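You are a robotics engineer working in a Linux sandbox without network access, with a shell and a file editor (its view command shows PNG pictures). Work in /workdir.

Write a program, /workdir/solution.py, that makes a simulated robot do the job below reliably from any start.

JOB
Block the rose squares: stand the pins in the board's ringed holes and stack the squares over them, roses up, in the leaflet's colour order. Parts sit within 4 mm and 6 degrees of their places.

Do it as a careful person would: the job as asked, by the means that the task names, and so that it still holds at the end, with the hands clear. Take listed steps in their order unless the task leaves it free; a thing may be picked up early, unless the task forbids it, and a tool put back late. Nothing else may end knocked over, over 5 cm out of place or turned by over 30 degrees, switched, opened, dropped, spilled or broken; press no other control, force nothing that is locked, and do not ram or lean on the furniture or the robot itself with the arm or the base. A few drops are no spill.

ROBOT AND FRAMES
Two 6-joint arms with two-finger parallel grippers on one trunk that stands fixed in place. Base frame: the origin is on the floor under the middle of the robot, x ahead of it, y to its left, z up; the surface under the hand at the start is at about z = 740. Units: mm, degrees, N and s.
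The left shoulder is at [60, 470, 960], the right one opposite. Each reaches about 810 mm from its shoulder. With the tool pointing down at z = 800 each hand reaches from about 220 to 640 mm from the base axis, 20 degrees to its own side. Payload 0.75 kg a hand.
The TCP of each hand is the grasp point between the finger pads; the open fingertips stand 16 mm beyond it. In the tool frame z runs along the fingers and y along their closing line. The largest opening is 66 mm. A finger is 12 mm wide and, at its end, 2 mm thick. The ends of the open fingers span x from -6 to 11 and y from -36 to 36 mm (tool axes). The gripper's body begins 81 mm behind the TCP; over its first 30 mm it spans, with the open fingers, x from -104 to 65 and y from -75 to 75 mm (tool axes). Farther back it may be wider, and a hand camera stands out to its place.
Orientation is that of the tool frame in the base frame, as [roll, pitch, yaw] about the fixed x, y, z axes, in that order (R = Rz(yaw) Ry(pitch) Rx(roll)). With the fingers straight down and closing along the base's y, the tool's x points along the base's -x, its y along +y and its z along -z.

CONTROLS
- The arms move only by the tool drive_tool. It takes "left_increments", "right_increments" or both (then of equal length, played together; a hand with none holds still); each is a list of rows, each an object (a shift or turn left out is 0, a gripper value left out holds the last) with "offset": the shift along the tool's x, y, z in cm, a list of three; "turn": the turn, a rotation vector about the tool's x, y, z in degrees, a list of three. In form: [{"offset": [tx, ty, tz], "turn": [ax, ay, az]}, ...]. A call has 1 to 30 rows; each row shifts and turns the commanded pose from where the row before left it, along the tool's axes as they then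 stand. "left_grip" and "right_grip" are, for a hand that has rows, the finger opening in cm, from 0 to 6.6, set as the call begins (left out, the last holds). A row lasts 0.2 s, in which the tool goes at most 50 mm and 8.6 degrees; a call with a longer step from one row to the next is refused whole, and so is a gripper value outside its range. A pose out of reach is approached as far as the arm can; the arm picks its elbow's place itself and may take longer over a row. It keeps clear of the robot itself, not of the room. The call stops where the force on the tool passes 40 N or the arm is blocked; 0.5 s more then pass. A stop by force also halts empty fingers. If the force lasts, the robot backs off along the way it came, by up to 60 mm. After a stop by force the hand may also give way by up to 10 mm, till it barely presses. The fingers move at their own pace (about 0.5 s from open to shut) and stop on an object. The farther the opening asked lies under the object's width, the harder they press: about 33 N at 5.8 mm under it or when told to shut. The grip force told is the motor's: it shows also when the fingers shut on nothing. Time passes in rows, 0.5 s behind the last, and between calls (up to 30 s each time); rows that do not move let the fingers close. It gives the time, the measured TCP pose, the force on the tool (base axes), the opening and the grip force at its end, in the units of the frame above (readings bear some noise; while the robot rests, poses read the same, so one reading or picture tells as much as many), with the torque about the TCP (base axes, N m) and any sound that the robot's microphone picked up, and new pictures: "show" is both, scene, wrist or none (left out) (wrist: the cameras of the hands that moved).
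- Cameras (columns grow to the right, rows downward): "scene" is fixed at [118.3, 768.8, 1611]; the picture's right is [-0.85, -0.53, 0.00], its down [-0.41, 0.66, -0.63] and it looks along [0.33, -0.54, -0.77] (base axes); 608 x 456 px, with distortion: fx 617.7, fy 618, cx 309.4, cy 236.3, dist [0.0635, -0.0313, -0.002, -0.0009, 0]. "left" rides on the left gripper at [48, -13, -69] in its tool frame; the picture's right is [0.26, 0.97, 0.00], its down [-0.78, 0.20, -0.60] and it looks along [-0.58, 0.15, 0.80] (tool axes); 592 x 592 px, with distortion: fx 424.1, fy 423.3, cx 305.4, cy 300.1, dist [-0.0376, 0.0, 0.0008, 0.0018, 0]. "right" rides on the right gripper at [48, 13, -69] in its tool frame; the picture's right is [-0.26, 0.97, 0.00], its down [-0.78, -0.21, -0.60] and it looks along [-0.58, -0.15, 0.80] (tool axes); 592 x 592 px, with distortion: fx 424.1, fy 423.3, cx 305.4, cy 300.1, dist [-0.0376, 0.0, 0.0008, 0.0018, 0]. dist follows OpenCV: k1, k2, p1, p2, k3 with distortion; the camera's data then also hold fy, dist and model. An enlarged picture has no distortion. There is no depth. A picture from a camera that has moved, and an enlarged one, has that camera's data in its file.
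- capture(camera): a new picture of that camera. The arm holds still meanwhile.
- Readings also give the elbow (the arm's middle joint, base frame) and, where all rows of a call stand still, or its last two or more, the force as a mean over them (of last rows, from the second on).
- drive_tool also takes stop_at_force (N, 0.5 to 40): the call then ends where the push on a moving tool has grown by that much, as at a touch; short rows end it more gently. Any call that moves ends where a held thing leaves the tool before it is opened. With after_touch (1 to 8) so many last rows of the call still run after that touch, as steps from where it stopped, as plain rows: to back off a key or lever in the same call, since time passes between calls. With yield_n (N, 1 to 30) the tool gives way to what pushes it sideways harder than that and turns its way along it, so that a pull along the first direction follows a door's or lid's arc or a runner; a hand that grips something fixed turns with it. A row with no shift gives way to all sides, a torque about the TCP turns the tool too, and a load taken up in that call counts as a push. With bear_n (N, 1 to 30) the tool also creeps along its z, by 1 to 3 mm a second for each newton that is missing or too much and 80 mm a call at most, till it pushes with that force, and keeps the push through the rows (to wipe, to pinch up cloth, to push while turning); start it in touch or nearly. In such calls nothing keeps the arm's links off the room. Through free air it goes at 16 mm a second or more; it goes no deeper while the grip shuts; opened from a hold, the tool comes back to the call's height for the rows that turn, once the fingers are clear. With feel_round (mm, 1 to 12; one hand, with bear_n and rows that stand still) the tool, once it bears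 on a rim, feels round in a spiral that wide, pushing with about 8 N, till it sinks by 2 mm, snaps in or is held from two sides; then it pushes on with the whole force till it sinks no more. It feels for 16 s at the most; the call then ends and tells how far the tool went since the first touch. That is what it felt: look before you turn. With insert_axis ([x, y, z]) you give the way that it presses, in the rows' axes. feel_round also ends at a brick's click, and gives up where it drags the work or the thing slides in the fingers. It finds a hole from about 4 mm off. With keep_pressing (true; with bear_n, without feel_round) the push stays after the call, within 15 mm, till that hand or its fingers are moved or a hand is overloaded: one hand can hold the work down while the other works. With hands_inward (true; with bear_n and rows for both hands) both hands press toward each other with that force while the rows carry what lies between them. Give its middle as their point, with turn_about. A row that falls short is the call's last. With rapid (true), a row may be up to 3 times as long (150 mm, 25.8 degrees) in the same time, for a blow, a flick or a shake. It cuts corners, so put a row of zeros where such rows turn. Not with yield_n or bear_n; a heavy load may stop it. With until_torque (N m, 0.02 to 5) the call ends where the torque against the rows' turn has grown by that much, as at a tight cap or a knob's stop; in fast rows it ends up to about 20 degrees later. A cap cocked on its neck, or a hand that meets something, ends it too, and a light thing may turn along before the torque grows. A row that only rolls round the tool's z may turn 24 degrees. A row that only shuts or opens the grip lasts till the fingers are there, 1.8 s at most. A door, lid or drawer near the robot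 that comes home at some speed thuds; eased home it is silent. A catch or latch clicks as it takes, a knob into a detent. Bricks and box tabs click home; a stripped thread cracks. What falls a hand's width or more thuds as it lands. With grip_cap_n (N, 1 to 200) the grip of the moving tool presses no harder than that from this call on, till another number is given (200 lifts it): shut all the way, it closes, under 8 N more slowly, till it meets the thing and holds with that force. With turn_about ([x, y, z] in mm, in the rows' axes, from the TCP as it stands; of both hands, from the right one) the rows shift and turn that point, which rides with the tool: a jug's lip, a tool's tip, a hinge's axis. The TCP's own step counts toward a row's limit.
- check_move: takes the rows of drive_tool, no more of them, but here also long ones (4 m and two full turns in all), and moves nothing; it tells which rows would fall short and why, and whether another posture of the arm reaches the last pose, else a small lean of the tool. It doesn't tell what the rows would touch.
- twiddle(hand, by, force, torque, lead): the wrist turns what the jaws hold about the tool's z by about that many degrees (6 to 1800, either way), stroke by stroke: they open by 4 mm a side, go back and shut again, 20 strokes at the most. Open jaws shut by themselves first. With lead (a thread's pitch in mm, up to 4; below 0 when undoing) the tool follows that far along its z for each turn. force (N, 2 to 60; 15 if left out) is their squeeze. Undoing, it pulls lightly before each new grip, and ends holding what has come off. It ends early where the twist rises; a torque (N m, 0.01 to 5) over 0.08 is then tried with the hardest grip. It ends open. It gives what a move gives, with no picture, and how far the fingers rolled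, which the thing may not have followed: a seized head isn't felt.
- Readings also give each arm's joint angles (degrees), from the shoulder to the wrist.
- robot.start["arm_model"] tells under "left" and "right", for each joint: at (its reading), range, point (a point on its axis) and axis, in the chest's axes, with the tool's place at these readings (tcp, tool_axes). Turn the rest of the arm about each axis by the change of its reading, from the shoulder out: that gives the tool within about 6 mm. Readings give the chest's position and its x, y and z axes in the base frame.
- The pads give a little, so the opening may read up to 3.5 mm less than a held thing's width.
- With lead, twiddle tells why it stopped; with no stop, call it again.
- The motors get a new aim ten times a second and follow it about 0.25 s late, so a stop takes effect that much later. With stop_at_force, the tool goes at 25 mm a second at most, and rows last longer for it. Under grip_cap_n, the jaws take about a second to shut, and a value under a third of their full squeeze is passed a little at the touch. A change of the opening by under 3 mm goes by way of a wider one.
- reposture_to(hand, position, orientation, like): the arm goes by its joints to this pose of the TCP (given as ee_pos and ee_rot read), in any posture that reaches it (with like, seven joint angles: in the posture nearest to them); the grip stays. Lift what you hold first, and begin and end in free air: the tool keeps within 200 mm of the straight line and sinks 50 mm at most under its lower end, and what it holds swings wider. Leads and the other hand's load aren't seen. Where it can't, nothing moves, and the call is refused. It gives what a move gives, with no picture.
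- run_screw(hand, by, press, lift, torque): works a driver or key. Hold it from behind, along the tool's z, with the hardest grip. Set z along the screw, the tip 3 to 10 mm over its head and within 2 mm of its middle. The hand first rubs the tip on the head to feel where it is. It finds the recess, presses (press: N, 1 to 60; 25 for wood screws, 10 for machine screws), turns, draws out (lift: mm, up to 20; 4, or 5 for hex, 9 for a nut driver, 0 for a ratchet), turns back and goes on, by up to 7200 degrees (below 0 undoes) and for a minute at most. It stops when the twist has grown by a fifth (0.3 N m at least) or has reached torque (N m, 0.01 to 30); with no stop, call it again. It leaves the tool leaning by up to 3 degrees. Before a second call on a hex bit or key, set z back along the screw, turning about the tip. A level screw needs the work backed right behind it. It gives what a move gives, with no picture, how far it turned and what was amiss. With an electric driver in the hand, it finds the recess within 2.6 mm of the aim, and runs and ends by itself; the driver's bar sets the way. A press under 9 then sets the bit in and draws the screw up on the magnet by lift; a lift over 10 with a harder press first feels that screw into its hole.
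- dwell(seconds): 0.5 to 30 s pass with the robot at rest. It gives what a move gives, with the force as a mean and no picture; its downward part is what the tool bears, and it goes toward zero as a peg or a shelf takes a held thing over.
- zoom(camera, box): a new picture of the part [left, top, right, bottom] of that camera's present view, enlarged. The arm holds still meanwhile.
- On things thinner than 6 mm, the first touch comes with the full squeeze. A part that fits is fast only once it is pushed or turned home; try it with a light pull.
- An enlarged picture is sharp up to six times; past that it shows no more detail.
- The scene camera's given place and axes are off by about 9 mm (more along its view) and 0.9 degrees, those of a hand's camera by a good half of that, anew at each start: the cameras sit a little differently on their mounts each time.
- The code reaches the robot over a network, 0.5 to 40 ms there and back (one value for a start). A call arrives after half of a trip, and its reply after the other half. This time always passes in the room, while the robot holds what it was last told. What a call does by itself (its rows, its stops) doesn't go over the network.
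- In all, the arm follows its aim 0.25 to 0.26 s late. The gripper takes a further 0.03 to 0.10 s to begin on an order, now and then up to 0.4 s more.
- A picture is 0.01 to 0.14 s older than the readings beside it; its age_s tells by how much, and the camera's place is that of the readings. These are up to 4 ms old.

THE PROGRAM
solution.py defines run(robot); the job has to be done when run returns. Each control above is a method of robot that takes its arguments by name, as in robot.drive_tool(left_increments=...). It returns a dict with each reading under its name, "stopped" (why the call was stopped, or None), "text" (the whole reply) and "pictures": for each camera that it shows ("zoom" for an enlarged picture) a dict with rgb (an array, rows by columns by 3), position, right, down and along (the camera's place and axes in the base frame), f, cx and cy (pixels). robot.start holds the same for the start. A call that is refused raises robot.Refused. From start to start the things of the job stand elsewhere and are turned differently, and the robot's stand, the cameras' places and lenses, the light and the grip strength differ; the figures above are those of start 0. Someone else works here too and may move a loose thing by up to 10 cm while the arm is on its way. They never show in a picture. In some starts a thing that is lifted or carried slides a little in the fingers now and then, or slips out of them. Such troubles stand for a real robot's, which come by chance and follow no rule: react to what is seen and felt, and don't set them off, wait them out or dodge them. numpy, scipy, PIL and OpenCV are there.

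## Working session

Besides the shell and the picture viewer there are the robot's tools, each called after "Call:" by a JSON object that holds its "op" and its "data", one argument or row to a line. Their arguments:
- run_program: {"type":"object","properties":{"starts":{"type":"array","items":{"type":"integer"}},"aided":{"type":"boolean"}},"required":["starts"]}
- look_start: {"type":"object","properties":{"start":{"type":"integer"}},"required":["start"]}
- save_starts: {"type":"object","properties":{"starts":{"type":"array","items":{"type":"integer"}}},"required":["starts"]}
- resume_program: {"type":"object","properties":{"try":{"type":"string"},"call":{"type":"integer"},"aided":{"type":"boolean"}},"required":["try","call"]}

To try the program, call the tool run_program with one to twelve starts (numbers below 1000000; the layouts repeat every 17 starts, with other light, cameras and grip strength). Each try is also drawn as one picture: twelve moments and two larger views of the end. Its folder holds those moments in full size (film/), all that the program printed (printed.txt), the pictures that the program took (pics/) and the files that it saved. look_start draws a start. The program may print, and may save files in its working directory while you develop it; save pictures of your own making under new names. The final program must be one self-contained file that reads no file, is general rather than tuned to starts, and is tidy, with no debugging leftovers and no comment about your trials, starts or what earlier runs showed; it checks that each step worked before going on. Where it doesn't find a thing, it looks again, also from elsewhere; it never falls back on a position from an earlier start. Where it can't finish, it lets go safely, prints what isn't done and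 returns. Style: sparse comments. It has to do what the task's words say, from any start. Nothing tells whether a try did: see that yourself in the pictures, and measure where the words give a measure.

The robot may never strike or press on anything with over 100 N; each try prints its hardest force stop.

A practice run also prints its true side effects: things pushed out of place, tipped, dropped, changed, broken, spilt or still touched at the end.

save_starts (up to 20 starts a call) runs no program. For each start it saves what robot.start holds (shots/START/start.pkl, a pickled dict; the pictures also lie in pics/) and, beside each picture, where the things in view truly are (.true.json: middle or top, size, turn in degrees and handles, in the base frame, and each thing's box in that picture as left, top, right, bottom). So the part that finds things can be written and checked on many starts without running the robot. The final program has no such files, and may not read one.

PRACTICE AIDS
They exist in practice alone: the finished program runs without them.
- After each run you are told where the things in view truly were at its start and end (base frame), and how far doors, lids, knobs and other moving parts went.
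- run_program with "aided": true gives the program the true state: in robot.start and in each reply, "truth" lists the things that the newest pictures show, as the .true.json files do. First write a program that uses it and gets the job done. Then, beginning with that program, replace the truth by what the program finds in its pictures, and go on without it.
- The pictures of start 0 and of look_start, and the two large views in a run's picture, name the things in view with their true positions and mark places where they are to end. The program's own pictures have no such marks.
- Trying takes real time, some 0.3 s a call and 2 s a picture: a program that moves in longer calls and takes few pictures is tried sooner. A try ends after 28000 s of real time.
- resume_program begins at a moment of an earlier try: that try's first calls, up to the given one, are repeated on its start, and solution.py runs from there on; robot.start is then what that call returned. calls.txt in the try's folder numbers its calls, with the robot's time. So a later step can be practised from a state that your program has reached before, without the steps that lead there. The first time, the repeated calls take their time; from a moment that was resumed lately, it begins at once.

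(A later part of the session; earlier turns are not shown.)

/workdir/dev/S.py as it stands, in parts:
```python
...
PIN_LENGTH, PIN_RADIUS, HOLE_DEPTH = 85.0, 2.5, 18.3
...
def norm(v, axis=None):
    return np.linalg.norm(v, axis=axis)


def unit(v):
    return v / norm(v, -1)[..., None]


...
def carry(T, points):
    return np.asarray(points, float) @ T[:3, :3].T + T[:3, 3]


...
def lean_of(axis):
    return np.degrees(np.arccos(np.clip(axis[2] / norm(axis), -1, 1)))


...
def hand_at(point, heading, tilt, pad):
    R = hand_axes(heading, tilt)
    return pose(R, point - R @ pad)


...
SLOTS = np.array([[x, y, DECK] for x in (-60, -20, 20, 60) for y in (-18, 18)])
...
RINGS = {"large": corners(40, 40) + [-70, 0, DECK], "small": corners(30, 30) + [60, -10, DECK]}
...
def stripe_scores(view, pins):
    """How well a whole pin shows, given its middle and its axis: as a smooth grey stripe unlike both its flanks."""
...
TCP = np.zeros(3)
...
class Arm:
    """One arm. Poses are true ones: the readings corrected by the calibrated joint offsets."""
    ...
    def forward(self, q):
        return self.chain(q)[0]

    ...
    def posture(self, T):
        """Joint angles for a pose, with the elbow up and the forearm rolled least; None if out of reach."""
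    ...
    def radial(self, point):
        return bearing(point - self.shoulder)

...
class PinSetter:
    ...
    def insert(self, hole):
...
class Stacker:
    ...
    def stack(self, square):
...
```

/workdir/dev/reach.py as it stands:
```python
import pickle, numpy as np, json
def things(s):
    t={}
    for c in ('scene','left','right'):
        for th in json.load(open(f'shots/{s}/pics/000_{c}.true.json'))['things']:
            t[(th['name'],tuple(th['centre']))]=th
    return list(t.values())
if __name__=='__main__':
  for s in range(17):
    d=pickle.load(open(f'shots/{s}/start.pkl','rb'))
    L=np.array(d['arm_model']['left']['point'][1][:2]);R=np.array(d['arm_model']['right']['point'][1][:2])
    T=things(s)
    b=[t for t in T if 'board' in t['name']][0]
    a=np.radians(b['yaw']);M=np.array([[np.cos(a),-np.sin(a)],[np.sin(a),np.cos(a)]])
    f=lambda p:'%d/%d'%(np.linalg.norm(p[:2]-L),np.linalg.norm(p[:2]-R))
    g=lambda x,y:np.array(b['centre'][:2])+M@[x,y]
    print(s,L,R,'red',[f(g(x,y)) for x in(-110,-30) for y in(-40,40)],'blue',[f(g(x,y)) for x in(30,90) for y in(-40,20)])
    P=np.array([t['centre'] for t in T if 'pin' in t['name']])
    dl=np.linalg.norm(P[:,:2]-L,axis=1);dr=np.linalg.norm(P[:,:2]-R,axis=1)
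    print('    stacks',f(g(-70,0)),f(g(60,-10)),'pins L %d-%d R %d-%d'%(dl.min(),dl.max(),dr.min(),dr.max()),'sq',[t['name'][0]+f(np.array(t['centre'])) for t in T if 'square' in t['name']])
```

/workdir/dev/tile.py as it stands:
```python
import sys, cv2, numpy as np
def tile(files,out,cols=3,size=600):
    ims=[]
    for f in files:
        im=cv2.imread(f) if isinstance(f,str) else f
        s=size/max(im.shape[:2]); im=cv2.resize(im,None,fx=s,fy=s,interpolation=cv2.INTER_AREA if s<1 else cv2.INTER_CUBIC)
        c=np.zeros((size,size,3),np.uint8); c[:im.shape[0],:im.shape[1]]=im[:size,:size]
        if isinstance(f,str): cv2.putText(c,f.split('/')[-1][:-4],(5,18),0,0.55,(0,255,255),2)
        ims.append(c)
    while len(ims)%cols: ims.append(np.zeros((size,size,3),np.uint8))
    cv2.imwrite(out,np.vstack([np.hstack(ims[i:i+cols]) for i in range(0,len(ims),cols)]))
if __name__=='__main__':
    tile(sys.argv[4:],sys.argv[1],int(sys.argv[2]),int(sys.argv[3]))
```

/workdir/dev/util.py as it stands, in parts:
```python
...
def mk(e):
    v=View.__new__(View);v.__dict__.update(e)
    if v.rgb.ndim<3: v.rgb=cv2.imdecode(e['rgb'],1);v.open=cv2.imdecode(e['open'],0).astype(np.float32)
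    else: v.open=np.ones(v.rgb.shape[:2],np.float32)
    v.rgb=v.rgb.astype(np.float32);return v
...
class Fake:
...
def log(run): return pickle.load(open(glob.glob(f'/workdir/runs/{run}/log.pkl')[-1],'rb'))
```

```bash
cd /workdir && cat dev/x_common.py dev/x10.py dev/x12.py dev/build.py dev/last.py dev/ed.py; ls runs | tail -20
```

```text
import pickle
np.set_printoptions(precision=2,suppress=True,linewidth=200)
LOG=[];TRUTH={}
def keep(tag,view,**kw):
    d=dict(view.__dict__);d['rgb']=cv2.imencode('.png',np.clip(view.rgb,0,255).astype(np.uint8))[1];d['open']=cv2.imencode('.png',view.open.astype(np.uint8))[1]
    LOG.append(dict(d,tag=tag,**kw));return view
def save(): pickle.dump(LOG,open('log.pkl','wb'))
def truth(reply,name): return [t for t in reply.get('truth',[]) if name in t['name']]
def tell(t): return '%s %s yaw %s tilt %s z %s'%(t['name'][:9],[int(x) for x in t['centre']],t['yaw'],t['tilt'],t['foot_top_z'])
class Spy:
    def __init__(s,r): s.r=r;s.start=r.start;s.Refused=r.Refused;s.truth=[];s.last=None;s.n=0;s.time=0
    def __getattr__(s,k):
        def f(**kw):
            o=getattr(s.r,k)(**kw);s.last=o;s.n+=1
            if o.get('truth'): s.truth=o['truth']
            s.time=o.get('time_s',s.__dict__.get('time'))
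            if o.get('stopped'): print('  STOPPED',k,o['stopped'])
            return o
        return f
def near(robot,name,p,r=60): return [tell(t) for t in robot.truth if name in t['name'] and norm(np.array(t['centre'][:2])-p[:2])<r]
_look=Arm.look
def look(self,*a,**k): return keep(TAG[0],_look(self,*a,**k),tool=self.tool,width=self.width,side=self.side,truth=SPY[0].truth,mount=self.mount,tip=getattr(P[0],'tip',None),board=B[0].board.pose,holder=B[0].holder.pose,time=SPY[0].time,call=SPY[0].n)
Arm.look=look;TAG=['cal'];SPY=[0];P=[0];B=[0]
_move=Arm.move
MOVES=[]
def move(self,T,step=25.0,about=TCP,**k):
    q0=self.q;w0=self.width;r=_move(self,T,step,about,**k);e=carry(self.tool,about)-carry(T,about)
    MOVES.append(dict(q0=q0,q=self.q,T=T,about=about,e=e,cmd=self.command+self.offsets,trim=self.trim.copy(),k=k,F=SPY[0].last[self.side+'_ft_force'],w=(w0,self.width),log=len(LOG),side=self.side));return r
Arm.move=move
_fit=Slab.fit;_ref=Slab.refine;SUP=[]
def refine(self,*a):
    r=_ref(self,*a);SUP.append(round(float(r[0]),2));return r
def fit(self,view,guess,*a,**k):
    guess=list(guess);SUP.clear();T=_fit(self,view,guess,*a,**k)
    if LOG: LOG[-1].setdefault('fits',[]).append((self.name,guess[0],T,list(SUP)))
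    return T
Slab.fit=fit;Slab.refine=refine
COUNT=[0]
def counted(cls,name):
    f=getattr(cls,name)
    def g(self,*a,**k): COUNT[0]+=1;return f(self,*a,**k)
    setattr(cls,name,g)
counted(PinSetter,'measure')
_ch=Stacker.check_hold
def check_hold(self):
    h=self.held;_ch(self);d=inverse(h)@self.held
    if norm(d[:3,3])>3.5 or norm(turn_of(d))>3: print('(slid',len(LOG)-1,d[:3,3].round().astype(int),turn_of(d).round().astype(int),end=') ')
Stacker.check_hold=check_hold
_ld=Stacker.lay_down
def lay_down(self,goal): print('>'+self.load[0].side[0],self.load[1].name.split()[0],end=' ');_ld(self,goal)
Stacker.lay_down=lay_down
_no=Bench.notice
def notice(self,view,thing,*a):
    o=thing.pose;r=_no(self,view,thing,*a)
    if r and o is not None and norm((o-thing.pose)[:2,3])>14: print('(moved',thing.name,len(LOG)-1,(thing.pose-o)[:2,3].round().astype(int),end=') ')
    return r
Bench.notice=notice
class Lost(Exception): pass
def attempt(step,recover,n=4):
    for i in range(n):
        try: return step() or True
        except Trouble as t: print('[T',t,len(LOG),round(SPY[0].time),end='] ');recover()
    raise Lost()
def persist(step,recover,tries=7):
    for attempt in range(tries):
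        try:
            if attempt: recover()
            return step()
        except Trouble as t:
            reason=t;print('[T',t,len(LOG),round(SPY[0].time),end='] ')
    raise reason
def hook(cls,name,before=None,after=None):
    f=getattr(cls,name)
    def g(self,*a,**k):
        if before: before(self,*a)
        r=f(self,*a,**k)
        if after: after(self,*a)
        return r
    setattr(cls,name,g)
hook(Bench,'__init__',after=lambda s,*a:B.__setitem__(0,s))
hook(PinSetter,'__init__',after=lambda s,*a:P.__setitem__(0,s))
def _b(s,h): TAG[0]='pin';COUNT[0]=0
hook(PinSetter,'stand',_b,lambda s,h:print(COUNT[0],end=' '))
hook(Stacker,'stack',lambda s,q:TAG.__setitem__(0,q.name.split()[0]),lambda s,q:print(TAG[0][:2],end='; '))
_run=run
def run(robot):
    robot=SPY[0]=Spy(robot)
    try: _run(robot)
    except Lost:
        TAG[0]='after';print('LOST',len(LOG))
        for v in B[0].sweep(LOOKOUTS[0],[(340,0)]): pass
    finally: print(len(LOG),round(SPY[0].time));save();pickle.dump(MOVES,open('moves.pkl','wb'))
DROPS={}
def lying(r): return [(np.round(t['centre']).astype(int).tolist(),round(t['yaw']),round(t['tilt'])) for t in r.truth if t['name']=='blocking pin' and t['tilt']>8]
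_ins=PinSetter.insert
def insert(self,hole):
    k=len(self.bench.standing);f=DROPS.pop(k,None);arm=self.arm
    if f is not None:
        self.heading=heading_of(self.hand_over(hole,self.tilt,norm(self.tip-self.pad))[1])
        arm.move(blend(arm.tool,self.over(hole,STANDING+15-max(0,f-1)*100),min(f,1)),step=35);arm.grip(7);arm.grip(0);print('\nDROP',k,f,end=' ')
    _ins(self,hole)
PinSetter.insert=insert
_seek=PinSetter.seek
def seek(self,hole,near):
    n=len(LOG);p=_seek(self,hole,near);print('seek',n,len(LOG)-n,p[0].round().astype(int),round(lean_of(p[1])),lying(SPY[0]),end=' ');return p
PinSetter.seek=seek
_ga=PinSetter.gathering
def gathering(self,*a):
    r=_ga(self,*a);print('way',np.round(r[:3]).tolist() if len(r)>1 else None,end=' ');return r
PinSetter.gathering=gathering
hook(PinSetter,'lay_aside',lambda s:print('ASIDE',end=' '))
hook(PinSetter,'gather',None,lambda s,h:print('w',s.arm.width,end=' '))
def stack(self,q): raise Trouble('end')
Stacker.stack=stack;Stacker.recover=lambda s:0
_run2=run
def run(robot):
    rng=np.random.default_rng(int(robot.start['left_ee_pos'][0]*10))
    for k in rng.choice(8,5,replace=False): DROPS[int(k)]=round(rng.uniform(0,1.3),2)
    _run2(robot)
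import glob,sys
parts=sorted(glob.glob('/workdir/src/*.py'))
def text(): return ''.join(open(p).read() for p in parts)
if __name__=='__main__':
    t=text()
    for e in sys.argv[1:]: t+='\n\n'+open(e).read()
    open('/workdir/solution.py','w').write(t.rstrip()+'\n')
    open('/workdir/dev/S.py','w').write(text())
    compile(t,'solution.py','exec')
from util import *
ims=[]
for run,idx in eval(sys.argv[1]):
    L=log(run)
    for i in idx:
        e=L[i];v=mk(e);im=bgr(v);o=''
        for name,g,T,sup in e.get('fits',[]):
            q={s.name:s for s in leaflet_order()+[make_holder(),make_board()]}[name]
            dots(im,v.pixels(carry(g if T is None else T,q.points+q.thickness*UP)),(0,255,0) if T is not None else (255,0,255));o+=' %s %s %s'%(name,g[:3,3].round(),sup)
        print(run,i%len(L),e['tag'],e.get('width'),o);ims.append(label(im,'%s %d'%(run[4:],i%len(L))))
tile(ims,'dev/t.png',int(sys.argv[2]),int(sys.argv[3]))
def sub(f,a,b):
    f='/workdir/'+f;s=open(f).read(); assert s.count(a)==1,(f,a,s.count(a)); open(f,'w').write(s.replace(a,b))
025_start12
026_start12
027_start11
027_start12
027_start13
027_start14
027_start15
027_start16
027_start2
027_start6
027_start8
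028_start13
029_start1
029_start12
030_start10
030_start3
030_start7
031_start10
031_start3
031_start7
```

```bash
cd /workdir && python3 dev/build.py && cp solution.py dev/fallback1.py
```

```text
(no output)
```

Call:
{"op": "run_program", "data": {
  "starts": [30,18]
}}

```text
start 30: the program ran to its end; ended at 965 s after 779 calls; force stops 0; side effects: none; picture: runs/032_start30/film.png
truly, at the start (base frame, mm): blocking board middle [538.0, 150.0, 752.0], turned -90.0 degrees; blocking pin middle [341.0, 171.0, 789.0], turned -81.0 degrees; blocking pin middle [377.0, 177.0, 789.0], turned -81.0 degrees; blocking pin middle [347.0, 132.0, 789.0], turned -81.0 degrees; blocking pin middle [383.0, 138.0, 789.0], turned -81.0 degrees; large rose square middle [347.0, 373.0, 747.0], turned 179.0 degrees; large rose square middle [513.0, -67.0, 747.0], turned -8.0 degrees; large rose square middle [573.0, 392.0, 747.0], turned 132.0 degrees; large rose square middle [347.0, -96.0, 747.0], turned 76.0 degrees; blocking pin middle [354.0, 92.0, 789.0], turned -81.0 degrees; blocking pin middle [389.0, 98.0, 789.0], turned -81.0 degrees; blocking pin middle [360.0, 53.0, 789.0], turned -81.0 degrees; blocking pin middle [396.0, 59.0, 789.0], turned -81.0 degrees; small rose square middle [319.0, -231.0, 747.0], turned -132.0 degrees; small rose square middle [403.0, 577.0, 747.0], turned 136.0 degrees; small rose square middle [666.0, -162.0, 747.0], turned -12.0 degrees
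truly, at the end (base frame, mm): blocking board middle [538.0, 150.0, 752.0], turned -90.0 degrees; blocking pin middle [578.0, 180.0, 789.0], turned -78.0 degrees; blocking pin middle [578.0, 260.0, 789.0], turned -64.0 degrees; blocking pin middle [498.0, 179.0, 789.0], turned -69.0 degrees; blocking pin middle [498.0, 259.0, 789.0], turned -66.0 degrees; large rose square middle [537.0, 219.0, 772.0], turned 180.0 degrees; large rose square middle [537.0, 220.0, 787.0], turned 0.0 degrees; large rose square middle [536.0, 220.0, 802.0], turned 90.0 degrees; large rose square middle [537.0, 219.0, 817.0], turned 90.0 degrees; blocking pin middle [557.0, 120.0, 790.0], turned -73.0 degrees; blocking pin middle [498.0, 59.0, 790.0], turned -66.0 degrees; blocking pin middle [497.0, 119.0, 790.0], turned -72.0 degrees; small rose square middle [526.0, 91.0, 772.0], turned -90.0 degrees; small rose square middle [528.0, 90.0, 787.0], turned 91.0 degrees; small rose square middle [527.0, 89.0, 802.0], turned 90.0 degrees; mobile spiral middle [369.0, -464.0, 754.0], turned -90.0 degrees
Done: the pins stand in the ringed holes and the squares are stacked over them.

start 18: the program ran to its end; ended at 947 s after 777 calls; force stops 1, the hardest at 40 N; side effects: none; picture: runs/032_start18/film.png
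truly, at the start (base frame, mm): blocking board middle [571.0, 190.0, 752.0], turned -85.0 degrees; blocking pin middle [367.0, 350.0, 789.0], turned -100.0 degrees; blocking pin middle [402.0, 344.0, 789.0], turned -100.0 degrees; blocking pin middle [359.0, 311.0, 789.0], turned -100.0 degrees; blocking pin middle [395.0, 304.0, 789.0], turned -100.0 degrees; large rose square middle [394.0, 464.0, 747.0], turned 98.0 degrees; large rose square middle [529.0, -19.0, 747.0], turned -171.0 degrees; large rose square middle [629.0, 443.0, 747.0], turned -76.0 degrees; large rose square middle [392.0, -2.0, 747.0], turned 71.0 degrees; blocking pin middle [352.0, 271.0, 789.0], turned -100.0 degrees; blocking pin middle [387.0, 265.0, 789.0], turned -100.0 degrees; blocking pin middle [345.0, 232.0, 789.0], turned -100.0 degrees; blocking pin middle [380.0, 226.0, 789.0], turned -100.0 degrees; small rose square middle [438.0, -166.0, 747.0], turned 121.0 degrees; small rose square middle [552.0, 599.0, 747.0], turned 36.0 degrees; small rose square middle [665.0, -163.0, 747.0], turned 90.0 degrees
truly, at the end (base frame, mm): blocking board middle [571.0, 190.0, 752.0], turned -85.0 degrees; blocking pin middle [608.0, 224.0, 789.0], turned -101.0 degrees; blocking pin middle [522.0, 297.0, 789.0], turned -97.0 degrees; blocking pin middle [601.0, 303.0, 789.0], turned -91.0 degrees; blocking pin middle [598.0, 102.0, 789.0], turned -100.0 degrees; large rose square middle [564.0, 261.0, 772.0], turned 95.0 degrees; large rose square middle [566.0, 261.0, 787.0], turned -175.0 degrees; large rose square middle [565.0, 260.0, 802.0], turned -86.0 degrees; large rose square middle [564.0, 261.0, 817.0], turned 95.0 degrees; blocking pin middle [528.0, 217.0, 789.0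], turned -102.0 degrees; blocking pin middle [538.0, 98.0, 789.0], turned -112.0 degrees; blocking pin middle [593.0, 162.0, 790.0], turned -79.0 degrees; blocking pin middle [533.0, 157.0, 790.0], turned -96.0 degrees; small rose square middle [564.0, 129.0, 772.0], turned -176.0 degrees; small rose square middle [566.0, 128.0, 787.0], turned 5.0 degrees; small rose square middle [565.0, 129.0, 802.0], turned -176.0 degrees
Done: the pins stand in the ringed holes and the squares are stacked over them.
```

View /workdir/runs/032_start30/film.png

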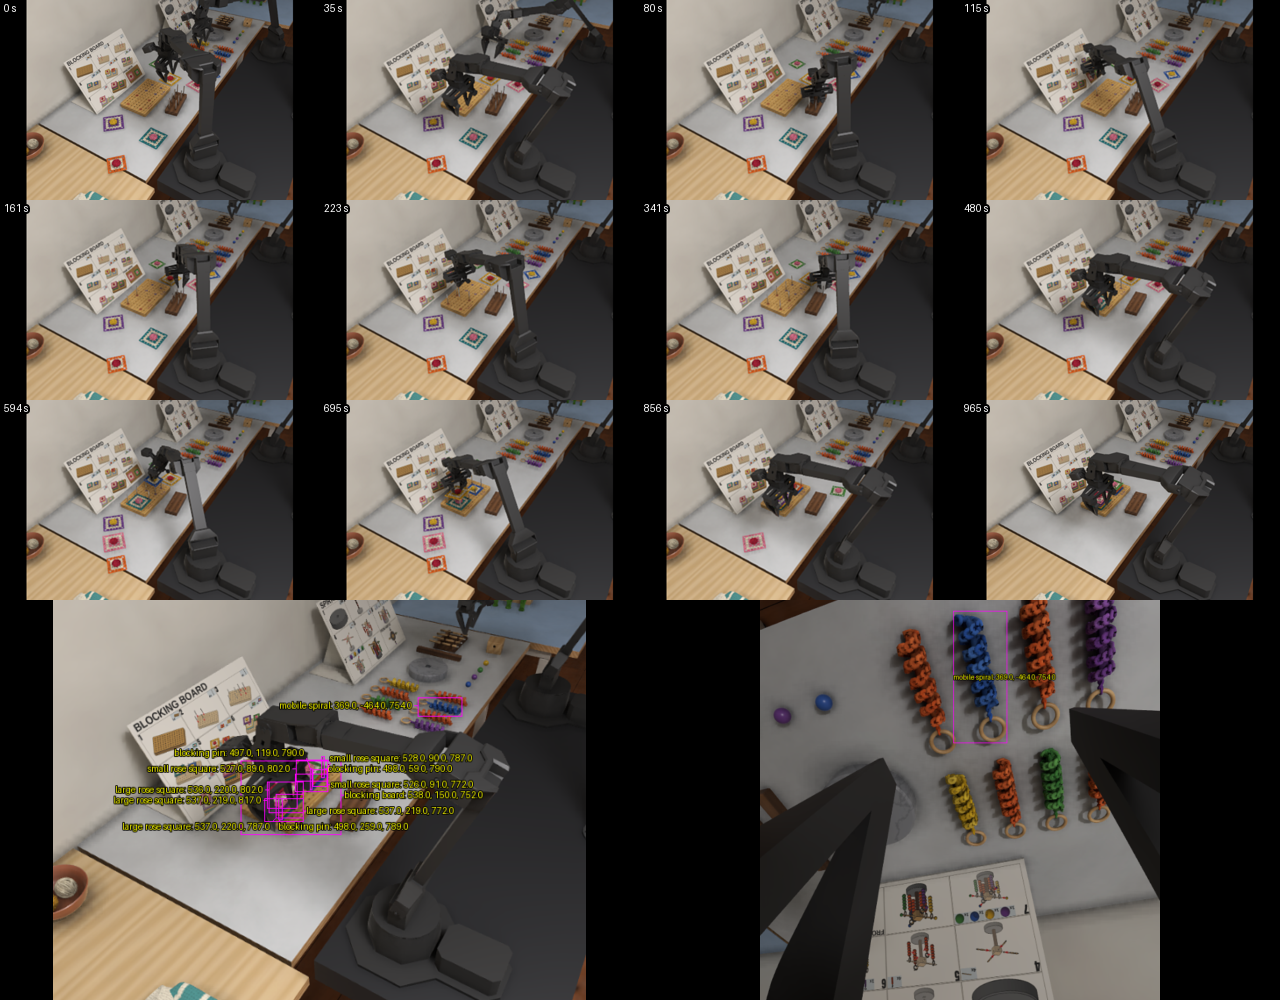

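```bash
cd /workdir && grep -n -i "stop\|refus" runs/032_start18/calls.txt | head; grep -n -i "refus" runs/031_start7/calls.txt runs/031_start10/calls.txt | head -20; head -c 600 runs/031_start7/calls.txt
```

```text
1 2.1 s reposture_to
2 3.4 s reposture_to
3 5.8 s reposture_to
4 6.8 s dwell
5 6.8 s capture
6 8.8 s reposture_to
7 9.8 s dwell
8 9.8 s capture
9 11.5 s reposture_to
10 12.6 s dwell
11 12.6 s capture
12 14.2 s reposture_to
13 15.2 s dwell
14 15.2 s capture
15 17.4 s reposture_to
16 18.4 s dwell
17 18.4 s capture
18 20.8 s reposture_to
19 21.8 s dwell
20 21.8 s capture
21 23.8 s reposture_to
22 24.8 s dwell
23 24.8 s capture
24 26.9 s reposture_to
25 27.9 s dwell
26 27.9 s capture
27 30.6 s reposture_to
28 31.6 s dwell
29 31.6 s capture
30 34.2 s reposture_to
31 36.2 s reposture_to
32 37.2 s dw
```

```bash
cd /workdir && tail -8 runs/032_start30/calls.txt; tail -5 runs/032_start18/calls.txt; ls runs/032_start30 runs/032_start30/film; ls runs/032_start30/pics | tail -4
```

```text
772 956.0 s drive_tool
773 957.4 s drive_tool
774 959.6 s drive_tool
775 961.0 s reposture_to
776 962.3 s drive_tool
777 963.4 s dwell
778 963.4 s capture
779 965.2 s reposture_to
773 942.2 s reposture_to
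774 943.6 s drive_tool
775 944.6 s dwell
776 944.6 s capture
777 946.5 s reposture_to
runs/032_start30:
calls.txt
film
film.png
pics
printed.txt
solution.py

runs/032_start30/film:
00_0s.png
01_35s.png
02_80s.png
03_115s.png
04_161s.png
05_223s.png
06_341s.png
07_480s.png
08_594s.png
09_695s.png
10_856s.png
11_965s.png
829_left.json
829_left.png
837_left.json
837_left.png
```

View /workdir/runs/032_start18/film.png

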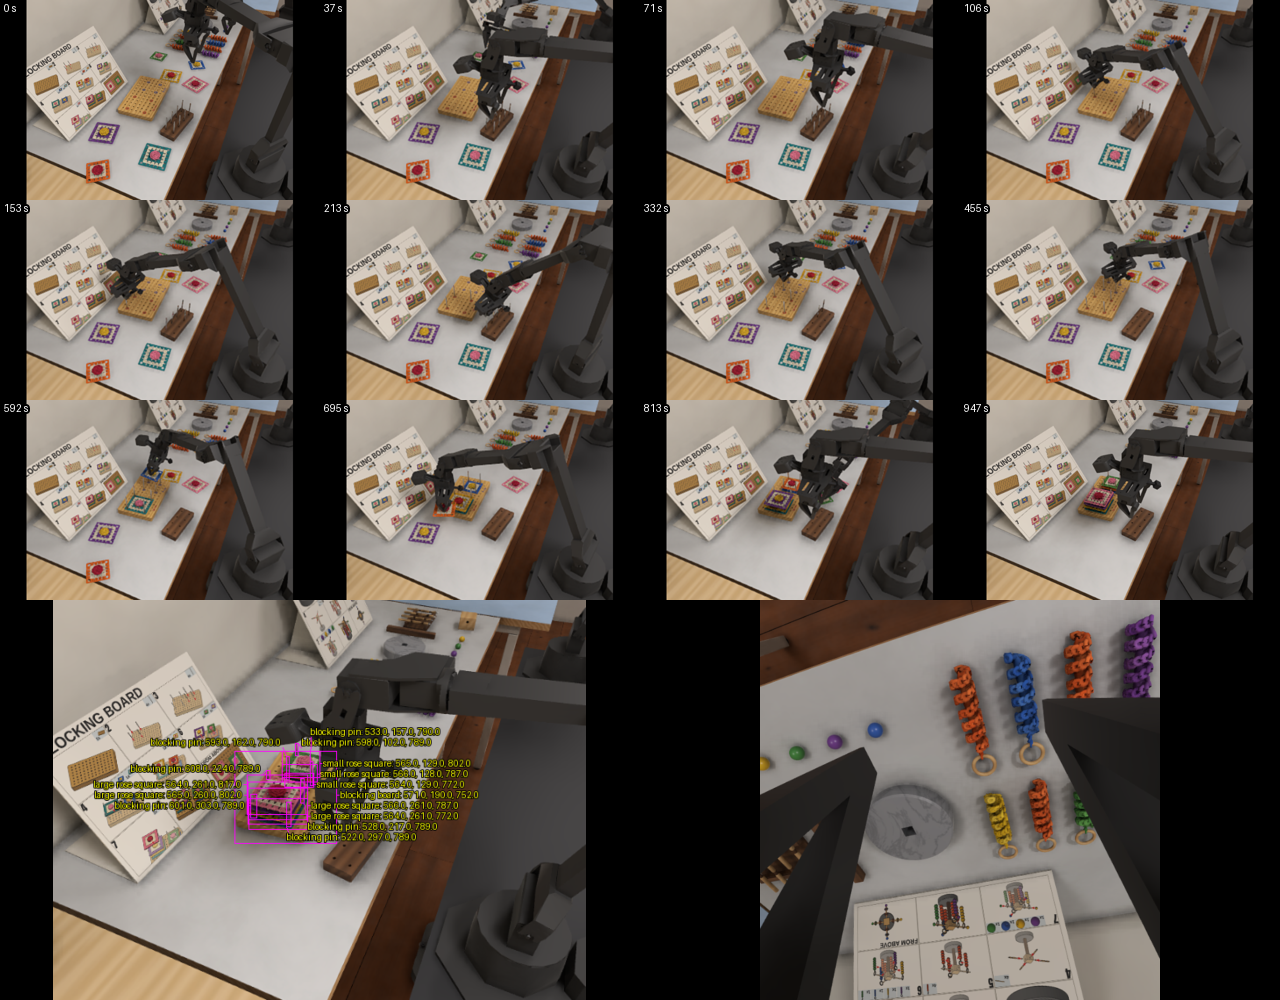

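```bash
cd /workdir && for s in 3 7 10; do echo == $s; cat runs/031_start$s/printed.txt; echo; done; cat dev/util.py | head -40; cat dev/m1.py
```

```text
== 3

DROP 0 0.52 [T a pin slipped out of the fingers 25 112] seek 26 6 [443 192 768] 90 [([446, 194, 767], -6, 90)] way [12.0, 52.0, 52.0] w 3.8 1 
DROP 1 0.02 [T a pin slipped out of the fingers 39 210] seek 40 3 [342 162 797] 23 [([565, 151, 789], 133, 180), ([37, 195, 48], -157, 90)] way [9.0, 40.0, 63.0] [T the fingers missed a pin 43 238] seek 44 15 [343 163 797] 24 [([565, 151, 789], 133, 180), ([37, 195, 48], -157, 90)] way [12.0, 40.0, 63.0] [T the fingers missed a pin 59 318] seek 60 9 [342 163 796] 25 [([565, 151, 789], 133, 180), ([37, 195, 48], -157, 90)] way [17.0, 58.0, 48.0] [T the fingers missed a pin 69 373] seek 70 3 [341 164 796] 26 [([565, 151, 789], 133, 180), ([37, 195, 48], -157, 90)] way [12.0, 40.0, 63.0] [T the fingers missed a pin 73 405] seek 74 3 [341 164 796] 26 [([565, 151, 789], 133, 180), ([37, 195, 48], -157, 90)] way [19.0, 58.0, 48.0] [T the fingers missed a pin 77 436] seek 78 15 [332 146 798] 17 [([565, 151, 789], 133, 180), ([37, 195, 48], -157, 90)] way [9.0, 40.0, 63.0] [T the fingers missed a pin 93 515] Not done, as the fingers missed a pin: 7 pins to stand; to stack: teal square, blue square, yellow square, orange square, purple square, green square, pink square.
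93 520

== 7

DROP 0 1.16 [T a pin slipped out of the fingers 24 101] seek 25 3 [528  84 802] 2 [] w 65.9 0 
DROP 1 0.85 [T a pin slipped out of the fingers 32 146] seek 33 6 [469 193 767] 90 [([462, 189, 767], -127, 90)] way [22.0, 58.0, 38.0] w 3.6 1 
DROP 2 0.5 [T a pin slipped out of the fingers 46 240] seek 47 6 [359 200 767] 90 [([355, 194, 766], -125, 90)] way [38.0, 90.0, 14.0] w 65.9 1 seek 60 3 [361 200 768] 90 [([356, 195, 766], -125, 90)] way [13.0, 52.0, 52.0] w 3.6 
DROP 3 0.3 [T a pin slipped out of the fingers 63 342] seek 64 3 [400 192 767] 90 [([391, 189, 767], -132, 91)] way [23.0, 64.0, 45.0] w 3.6 [T the left arm found no way 67 371] [T the ringed hole is not where it was 83 448] ASIDE [T the left arm found no way 83 452] ASIDE [T the left arm found no way 83 453] ASIDE [T the left arm found no way 83 455] ASIDE [T the left arm found no way 83 457] Not done, as the left arm found no way: 5 pins to stand; to stack: teal square, blue square, yellow square, orange square, purple square, green square, pink square.
83 462

== 10

DROP 0 0.55 [T a pin slipped out of the fingers 22 99] seek 23 6 [421 196 739] 90 [([423, 201, 742], -131, 90)] way [36.0, 75.0, 20.0] w 3.8 [T the left arm found no way 29 141] (moved board 29 [-10  80]) [T a pin has turned in the fingers 33 159] ASIDE seek 34 3 [431  91 737] 90 [([434, 97, 742], -134, 90)] way [36.0, 64.0, 45.0] [T the fingers missed a pin 37 204] seek 38 3 [433  90 738] 90 [([434, 97, 742], -134, 90)] way [36.0, 64.0, 45.0] w 3.4 [T the left arm found no way 41 242] [T a pin has turned in the fingers 44 257] ASIDE [T the left arm found no way 44 261] Not done, as the left arm found no way: 8 pins to stand; to stack: teal square, blue square, yellow square, orange square, purple square, green square, pink square.
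44 266

import pickle,sys,glob,time; sys.path.insert(0,'/workdir/dev')
from S import *
from reach import things
from tile import tile
np.set_printoptions(precision=2,suppress=True,linewidth=200)
def mk(e):
    v=View.__new__(View);v.__dict__.update(e)
    if v.rgb.ndim<3: v.rgb=cv2.imdecode(e['rgb'],1);v.open=cv2.imdecode(e['open'],0).astype(np.float32)
    else: v.open=np.ones(v.rgb.shape[:2],np.float32)
    v.rgb=v.rgb.astype(np.float32);return v
def bgr(v): return np.ascontiguousarray(np.clip(v.rgb,0,255).astype(np.uint8)[...,::-1])
def dots(im,px,c=(0,255,0),r=1):
    for p in np.reshape(px,(-1,2)): cv2.circle(im,(int(np.clip(p[0],-1e4,1e4)*16),int(np.clip(p[1],-1e4,1e4)*16)),r*16,c,-1,cv2.LINE_AA,4)
    return im
def label(im,s): cv2.putText(im,str(s),(5,22),0,.7,(0,0,0),4);cv2.putText(im,str(s),(5,22),0,.7,(0,255,255),2);return im
class Fake:
    def __init__(s,n): s.start=pickle.load(open(f'/workdir/shots/{n%17}/start.pkl','rb'))
def log(run): return pickle.load(open(glob.glob(f'/workdir/runs/{run}/log.pkl')[-1],'rb'))
from util import *
M=pickle.load(open(f'runs/{sys.argv[1]}/moves.pkl','rb'));A=Arm(Fake(0),'left')
for i in eval(sys.argv[2]):
    m=M[i];print(i,(m['T'][:3,3]-A.forward(m['q0'])[:3,3]).round(0),'z%.0f'%m['T'][2,3],m['e'].round(1),m['F'],(m['q']-m['cmd']).round(1),m['k'].get('free',''))
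```

View /workdir/runs/031_start10/film.png

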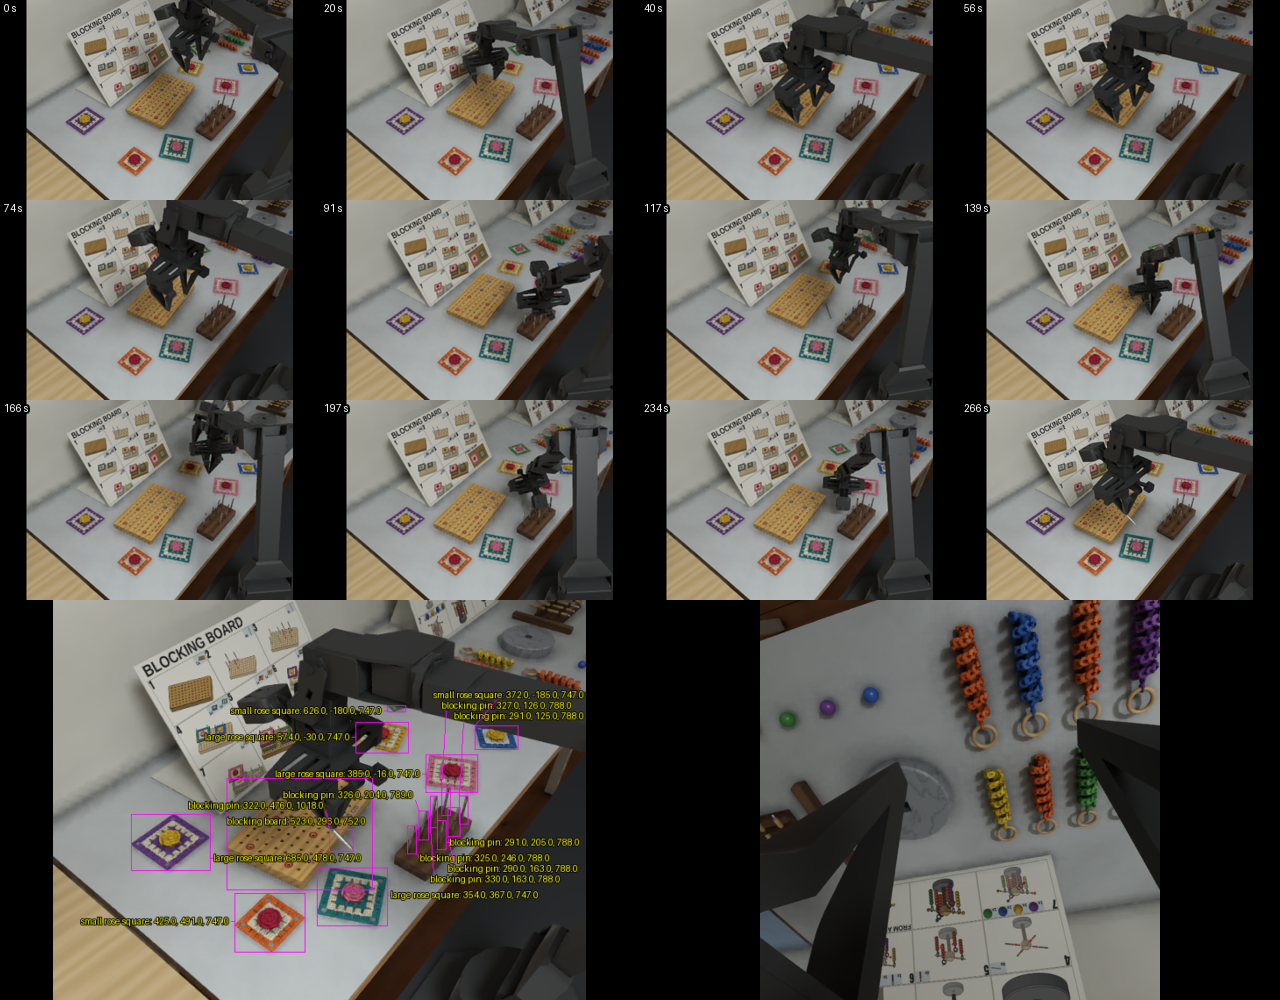

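```bash
cd /workdir && python3 dev/last.py "[('031_start7',[66,68,69,70,73,76,79,82]),('031_start10',[31,32,42,43])]" 4 320 >/dev/null; python3 - <<'E'
import sys; sys.path.insert(0,'dev')
from util import *
M=pickle.load(open('runs/031_start7/moves.pkl','rb'))
for i,m in enumerate(M):
    if 67<=m['log']<=74: print(i,m['log'],'z%.0f'%m['T'][2,3],m['e'].round(1),m['F'],m['q'].round(),m['k'].get('free',''))
E
```

```text
66 67 z850 [ 0.2 -0.8 -1.2] [3.9, -2.5, -1.8] [40. 45. 66. -1. 96. -1.] 
67 67 z787 [-0.2 -0.3 -0.6] [-4.3, 2.2, -2.0] [40. 50. 67. -1. 88. -1.] 
68 67 z778 [-0.6  0.4 -0.2] [-10.7, 9.2, -1.5] [40. 51. 68. -1. 87. -1.] False
69 67 z800 [-0.1 -0.7 -0.8] [11.6, -10.5, -1.4] [40. 49. 67. -1. 90. -1.] False
70 67 z949 [ 0.3 -0.4 -1.1] [14.9, -13.7, 3.5] [ 40.  40.  56.  -1. 111.  -2.] 
71 68 z895 [ 0.4 -0.6  1. ] [-2.6, 2.3, -3.0] [ 36.  16. 131.  -0. -30.  -0.] 
72 68 z862 [ 0.5 -0.   0.7] [-2.2, 1.5, 0.5] [ 36.  22. 131.  -1. -37.   0.] 
73 69 z846 [0.9 0.5 0.4] [-3.5, 2.1, -1.8] [ 36.  25. 131.  -0. -40.  -0.] 
74 70 z818 [1.5 0.8 1.4] [-0.9, 1.6, -1.8] [ 36.  34. 131.   0. -56.  -0.] 
75 70 z818 [ 0.   0.8 -0.7] [-2.2, 2.6, -2.4] [ 36.  35. 131.   0. -56.  -0.] 
76 71 z817 [ 0.4  0.6 -2.1] [-0.3, 1.2, -5.6] [ 36.  35. 131.   0. -56.  -0.] 
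77 71 z817 [-0.8 -0.8 -0.3] [-3.6, 1.0, -3.4] [ 36.  35. 131.   0. -57.  -0.] 
78 71 z817 [ 0.6  0.2 -0.1] [0.9, 1.4, -2.1] [ 36.  35. 131.  -0. -56.  -0.] 
79 71 z806 [ 4.7 -2.2  7.3] [-2.2, 1.9, 0.4] [ 36.  37. 130.   0. -59.  -0.] False
80 71 z825 [ 0.6  0.6 -1.3] [-2.8, 2.5, -2.7] [ 36.  33. 131.   0. -55.  -0.] 
81 71 z861 [-1.8 -0.9 -1.6] [-3.6, 1.0, -4.6] [ 37.  26. 133.   0. -49.  -0.] 
82 72 z845 [ 0.4 -1.   0.1] [-1.3, 1.0, -3.7] [ 36.  29. 132.   0. -52.  -0.] 
83 73 z818 [ 1.1 -0.3 -0.1] [0.6, 1.2, -2.0] [ 36.  35. 131.   0. -57.   0.] 
84 74 z817 [-0.4 -0.4 -2. ] [-1.2, -1.4, -3.1] [ 36.  35. 131.   0. -58.   0.] 
85 74 z817 [ 0.6 -0.9  1.8] [-1.2, 0.2, -0.8] [ 36.  35. 131.   0. -58.  -0.] 
86 74 z817 [-0.9  0.2 -1.5] [-4.2, 2.0, -3.4] [ 36.  35. 131.  -0. -58.  -0.] 
87 74 z806 [ 2.9 -2.4  7. ] [-1.4, -0.2, 2.0] [ 36.  37. 130.   0. -60.   0.] False
88 74 z825 [ 0.8  0.9 -0.9] [1.0, 0.7, -6.0] [ 36.  34. 131.   0. -56.  -0.] 
89 74 z861 [ 1.3  0.8 -0.1] [-0.3, 1.8, -4.2] [ 36.  26. 133.   1. -50.  -0.] 
```

View /workdir/dev/t.png

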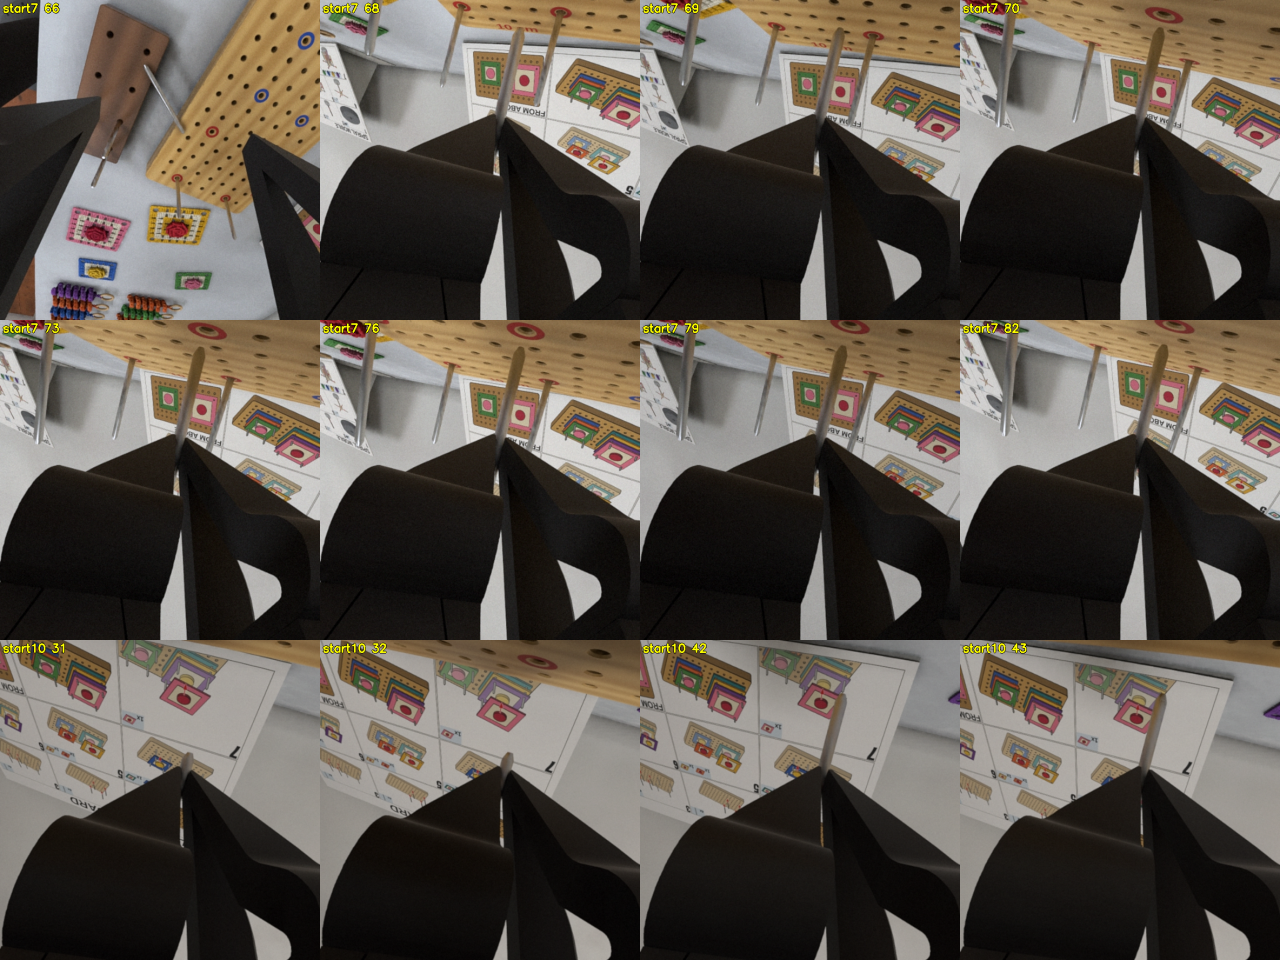

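```bash
cd /workdir && python3 - <<'E'
import sys; sys.path.insert(0,'dev')
from util import *
A=Arm(Fake(7),'left')
print(A.limits.tolist())
def path(a,b):
    P=np.array([A.forward(np.array(a)+(np.array(b)-a)*s)[:3,3] for s in np.linspace(0,1,21)])
    d=unit(P[-1]-P[0]);dev=norm(np.cross(P-P[0],d),1).max()
    print(P[0].round(),P[-1].round(),'sink',round(min(P[0,2],P[-1,2])-P[:,2].min()),'dev',round(dev))
path([40,40,56,-1,111,-2],[36,5,131,0,-15,0])
pt=A.shoulder+[260,0,70];q=A.posture(hand_at(pt,0,0,TCP));print(q)
T=hand_at(np.array([430,90,880.]),A.radial(np.array([430,90,0])),-20,TCP);q2=A.posture(T);print(q2);path(q,q2)
for run in ('031_start10','031_start7'):
  M=pickle.load(open(f'runs/{run}/moves.pkl','rb'))
  for m in M[-3:]: print(run,m['log'],m['T'][:3,3].round(),m['q'].round())
E
```

```text
[[-169.0, 169.0], [-98.0, 68.5], [8.0, 172.0], [-169.0, 169.0], [-99.0, 120.0], [-169.0, 169.0]]
[404. 186. 942.] [437. 197. 935.] sink 44 dev 54
[ -0.   -18.4  114.9   -0.    83.51  -0.  ]
NoneTraceback (most recent call last):
  File "<stdin>", line 11, in <module>
  File "<stdin>", line 6, in path
TypeError: unsupported operand type(s) for -: 'NoneType' and 'float'
```

```bash
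cd /workdir && cat dev/t_stuck.py; cat > dev/t_stuck2.py <<'E'
from util import *
def both(views,mouth):
    axes = unit(np.mgrid[-0.8:0.8:0.02, -0.8:0.8:0.02, 1:2].reshape(3, -1).T)
    pins = np.stack([mouth + (PIN_LENGTH / 2 - 5) * axes, axes], 1)
    s=np.array([stripe_scores(view, pins) for view in views])
    i=s.mean(0).argmax();j=np.sort(s,0)[:2].mean(0).argmax()
    return s[:,i].round(2),round(lean_of(axes[i])),s[:,j].round(2),round(lean_of(axes[j]))
for run,ids in ('031_start3',[26,40,70,74]),('031_start7',[25,33,47,64]),('031_start10',[23]):
    L=log(run)
    for i in ids:
        V=[mk(e) for e in L[i:i+3]];e=L[i]
        print(run,i)
        tr=[t for t in e['truth'] if t['name']=='blocking pin']
        for T,holes in (e['holder'],SLOTS),(e['board'],RINGS['large']):
            for h in holes:
                m=carry(T,h)
                if min(norm(np.array(t['centre'][:2])-m[:2]) for t in tr)>18 or T is e['board'] and run=='031_start7' and i==25: print('  ',m.round(),*both(V,m))
E
python3 dev/t_stuck2.py
```

```text
from util import *
L=log('030_start3');ims=[]
for I in ([59,60],[64,65],[59,60,64,65]):
    V=[mk(L[i]) for i in I];B=L[I[0]]['board']
    rng=np.random.default_rng(0);res=[]
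    for h in RINGED:
        m=carry(B,h);ax=unit(np.c_[rng.uniform(-.8,.8,(6000,2)),np.ones(6000)])
        pins=np.stack([m+37*ax+rng.normal(size=(6000,3))*.7,ax],1);sc=np.array([stripe_scores(v,pins) for v in V]);k=sc.mean(0).argmax()
        print(I,h[:2],sc[:,k].round(2),round(lean_of(ax[k])),pins[k,0].round())
for i in (59,60,64,65): ims.append(bgr(mk(L[i]))[80:380,150:450])
tile(ims,'dev/t.png',4,450)
031_start3 26
   [308. 141. 763.] [0.   0.02 0.76] 30 [0.07 0.09 0.1 ] 34
   [462. 203. 765.] [0.29 0.08 0.1 ] 31 [0.05 0.22 0.2 ] 47
   [539. 225. 765.] [0.04 0.   0.36] 29 [0.08 0.07 0.09] 47
   [484. 126. 765.] [0.12 0.16 0.12] 34 [0.12 0.16 0.12] 34
   [561. 148. 765.] [0.09 0.   0.4 ] 37 [0.08 0.06 0.1 ] 47
031_start3 40
   [343. 148. 762.] [0.06 0.   0.81] 23 [0.08 0.17 0.3 ] 37
   [308. 141. 762.] [ 0.78  0.21 -0.  ] 12 [0.09 0.18 0.2 ] 36
   [462. 203. 765.] [0.03 0.01 0.4 ] 31 [0.12 0.12 0.06] 47
   [539. 225. 765.] [0.13 0.   0.  ] 46 [0.08 0.   0.  ] 49
   [484. 126. 765.] [0.08 0.   0.31] 40 [0.11 0.04 0.12] 41
031_start3 70
   [343. 148. 762.] [0.75 0.11 0.07] 20 [0.06 0.19 0.18] 36
   [308. 141. 762.] [0.08 0.04 0.79] 28 [0.09 0.23 0.29] 32
   [462. 203. 765.] [0.01 0.   0.38] 32 [0.11 0.08 0.11] 45
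   [539. 225. 765.] [0.1  0.04 0.  ] 45 [0.08 0.06 0.  ] 46
   [484. 126. 765.] [0.19 0.06 0.  ] 40 [0.12 0.11 0.  ] 45
031_start3 74
   [343. 148. 762.] [0.06 0.02 0.76] 26 [0.08 0.18 0.23] 36
   [308. 141. 762.] [0.08 0.03 0.84] 28 [0.1  0.21 0.25] 39
   [462. 203. 765.] [0.03 0.   0.36] 33 [0.17 0.12 0.08] 46
   [539. 225. 765.] [0.07 0.07 0.  ] 49 [0.07 0.07 0.  ] 49
   [484. 126. 765.] [0.16 0.1  0.  ] 46 [0.12 0.1  0.  ] 46
031_start7 25
   [329. 234. 762.] [0. 0. 0.] 49 [0. 0. 0.] 49
   [528.  85. 765.] [0.38 0.45 0.34] 2 [0.38 0.45 0.34] 2
   [449.  97. 765.] [0.01 0.51 0.06] 35 [0.02 0.12 0.12] 26
   [540. 164. 765.] [0.38 0.1  0.  ] 38 [0.08 0.1  0.09] 45
   [461. 176. 765.] [0.53 0.04 0.03] 32 [0.11 0.07 0.1 ] 39
031_start7 33
   [325. 194. 762.] [0. 0. 0.] 39 [0. 0. 0.] 49
   [328. 233. 762.] [0.   0.   0.04] 42 [0. 0. 0.] 49
   [449.  96. 765.] [ 0.45 -0.    0.  ] 10 [0.1  0.1  0.06] 39
   [540. 164. 765.] [0.09 0.02 0.33] 28 [0.18 0.03 0.15] 30
031_start7 47
   [324. 193. 762.] [0.09 0.09 0.74] 19 [0.15 0.15 0.14] 26
   [363. 231. 762.] [0.02 0.07 0.74] 7 [0.14 0.12 0.12] 34
   [327. 233. 762.] [0.75 0.23 0.02] 22 [0.34 0.32 0.  ] 22
   [450.  97. 765.] [0.   0.01 0.47] 38 [0.05 0.06 0.05] 42
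   [461. 176. 765.] [0.42 0.01 0.11] 33 [0.14 0.13 0.12] 37
031_start7 64
   [361. 191. 762.] [0.08 0.1  0.76] 22 [0.08 0.16 0.68] 21
   [325. 194. 762.] [0.07 0.06 0.81] 23 [0.12 0.16 0.16] 34
   [364. 231. 762.] [0.08 0.07 0.78] 13 [0.23 0.22 0.12] 38
   [328. 234. 762.] [0.78 0.06 0.  ] 19 [0.12 0.21 0.11] 38
   [461. 175. 765.] [0.49 0.02 0.01] 34 [0.12 0.13 0.16] 47
031_start10 23
   [289. 245. 765.] [-0.    0.01  0.84] 30 [0.   0.12 0.13] 35
   [478. 315. 764.] [0.04 0.   0.46] 19 [0.06 0.14 0.11] 43
   [557. 326. 764.] [0.04 0.   0.51] 34 [0.07 0.11 0.1 ] 42
   [490. 235. 764.] [0.07 0.   0.39] 30 [0.1  0.13 0.11] 36
   [569. 247. 764.] [0.19 0.07 0.04] 49 [0.1  0.09 0.1 ] 41
```

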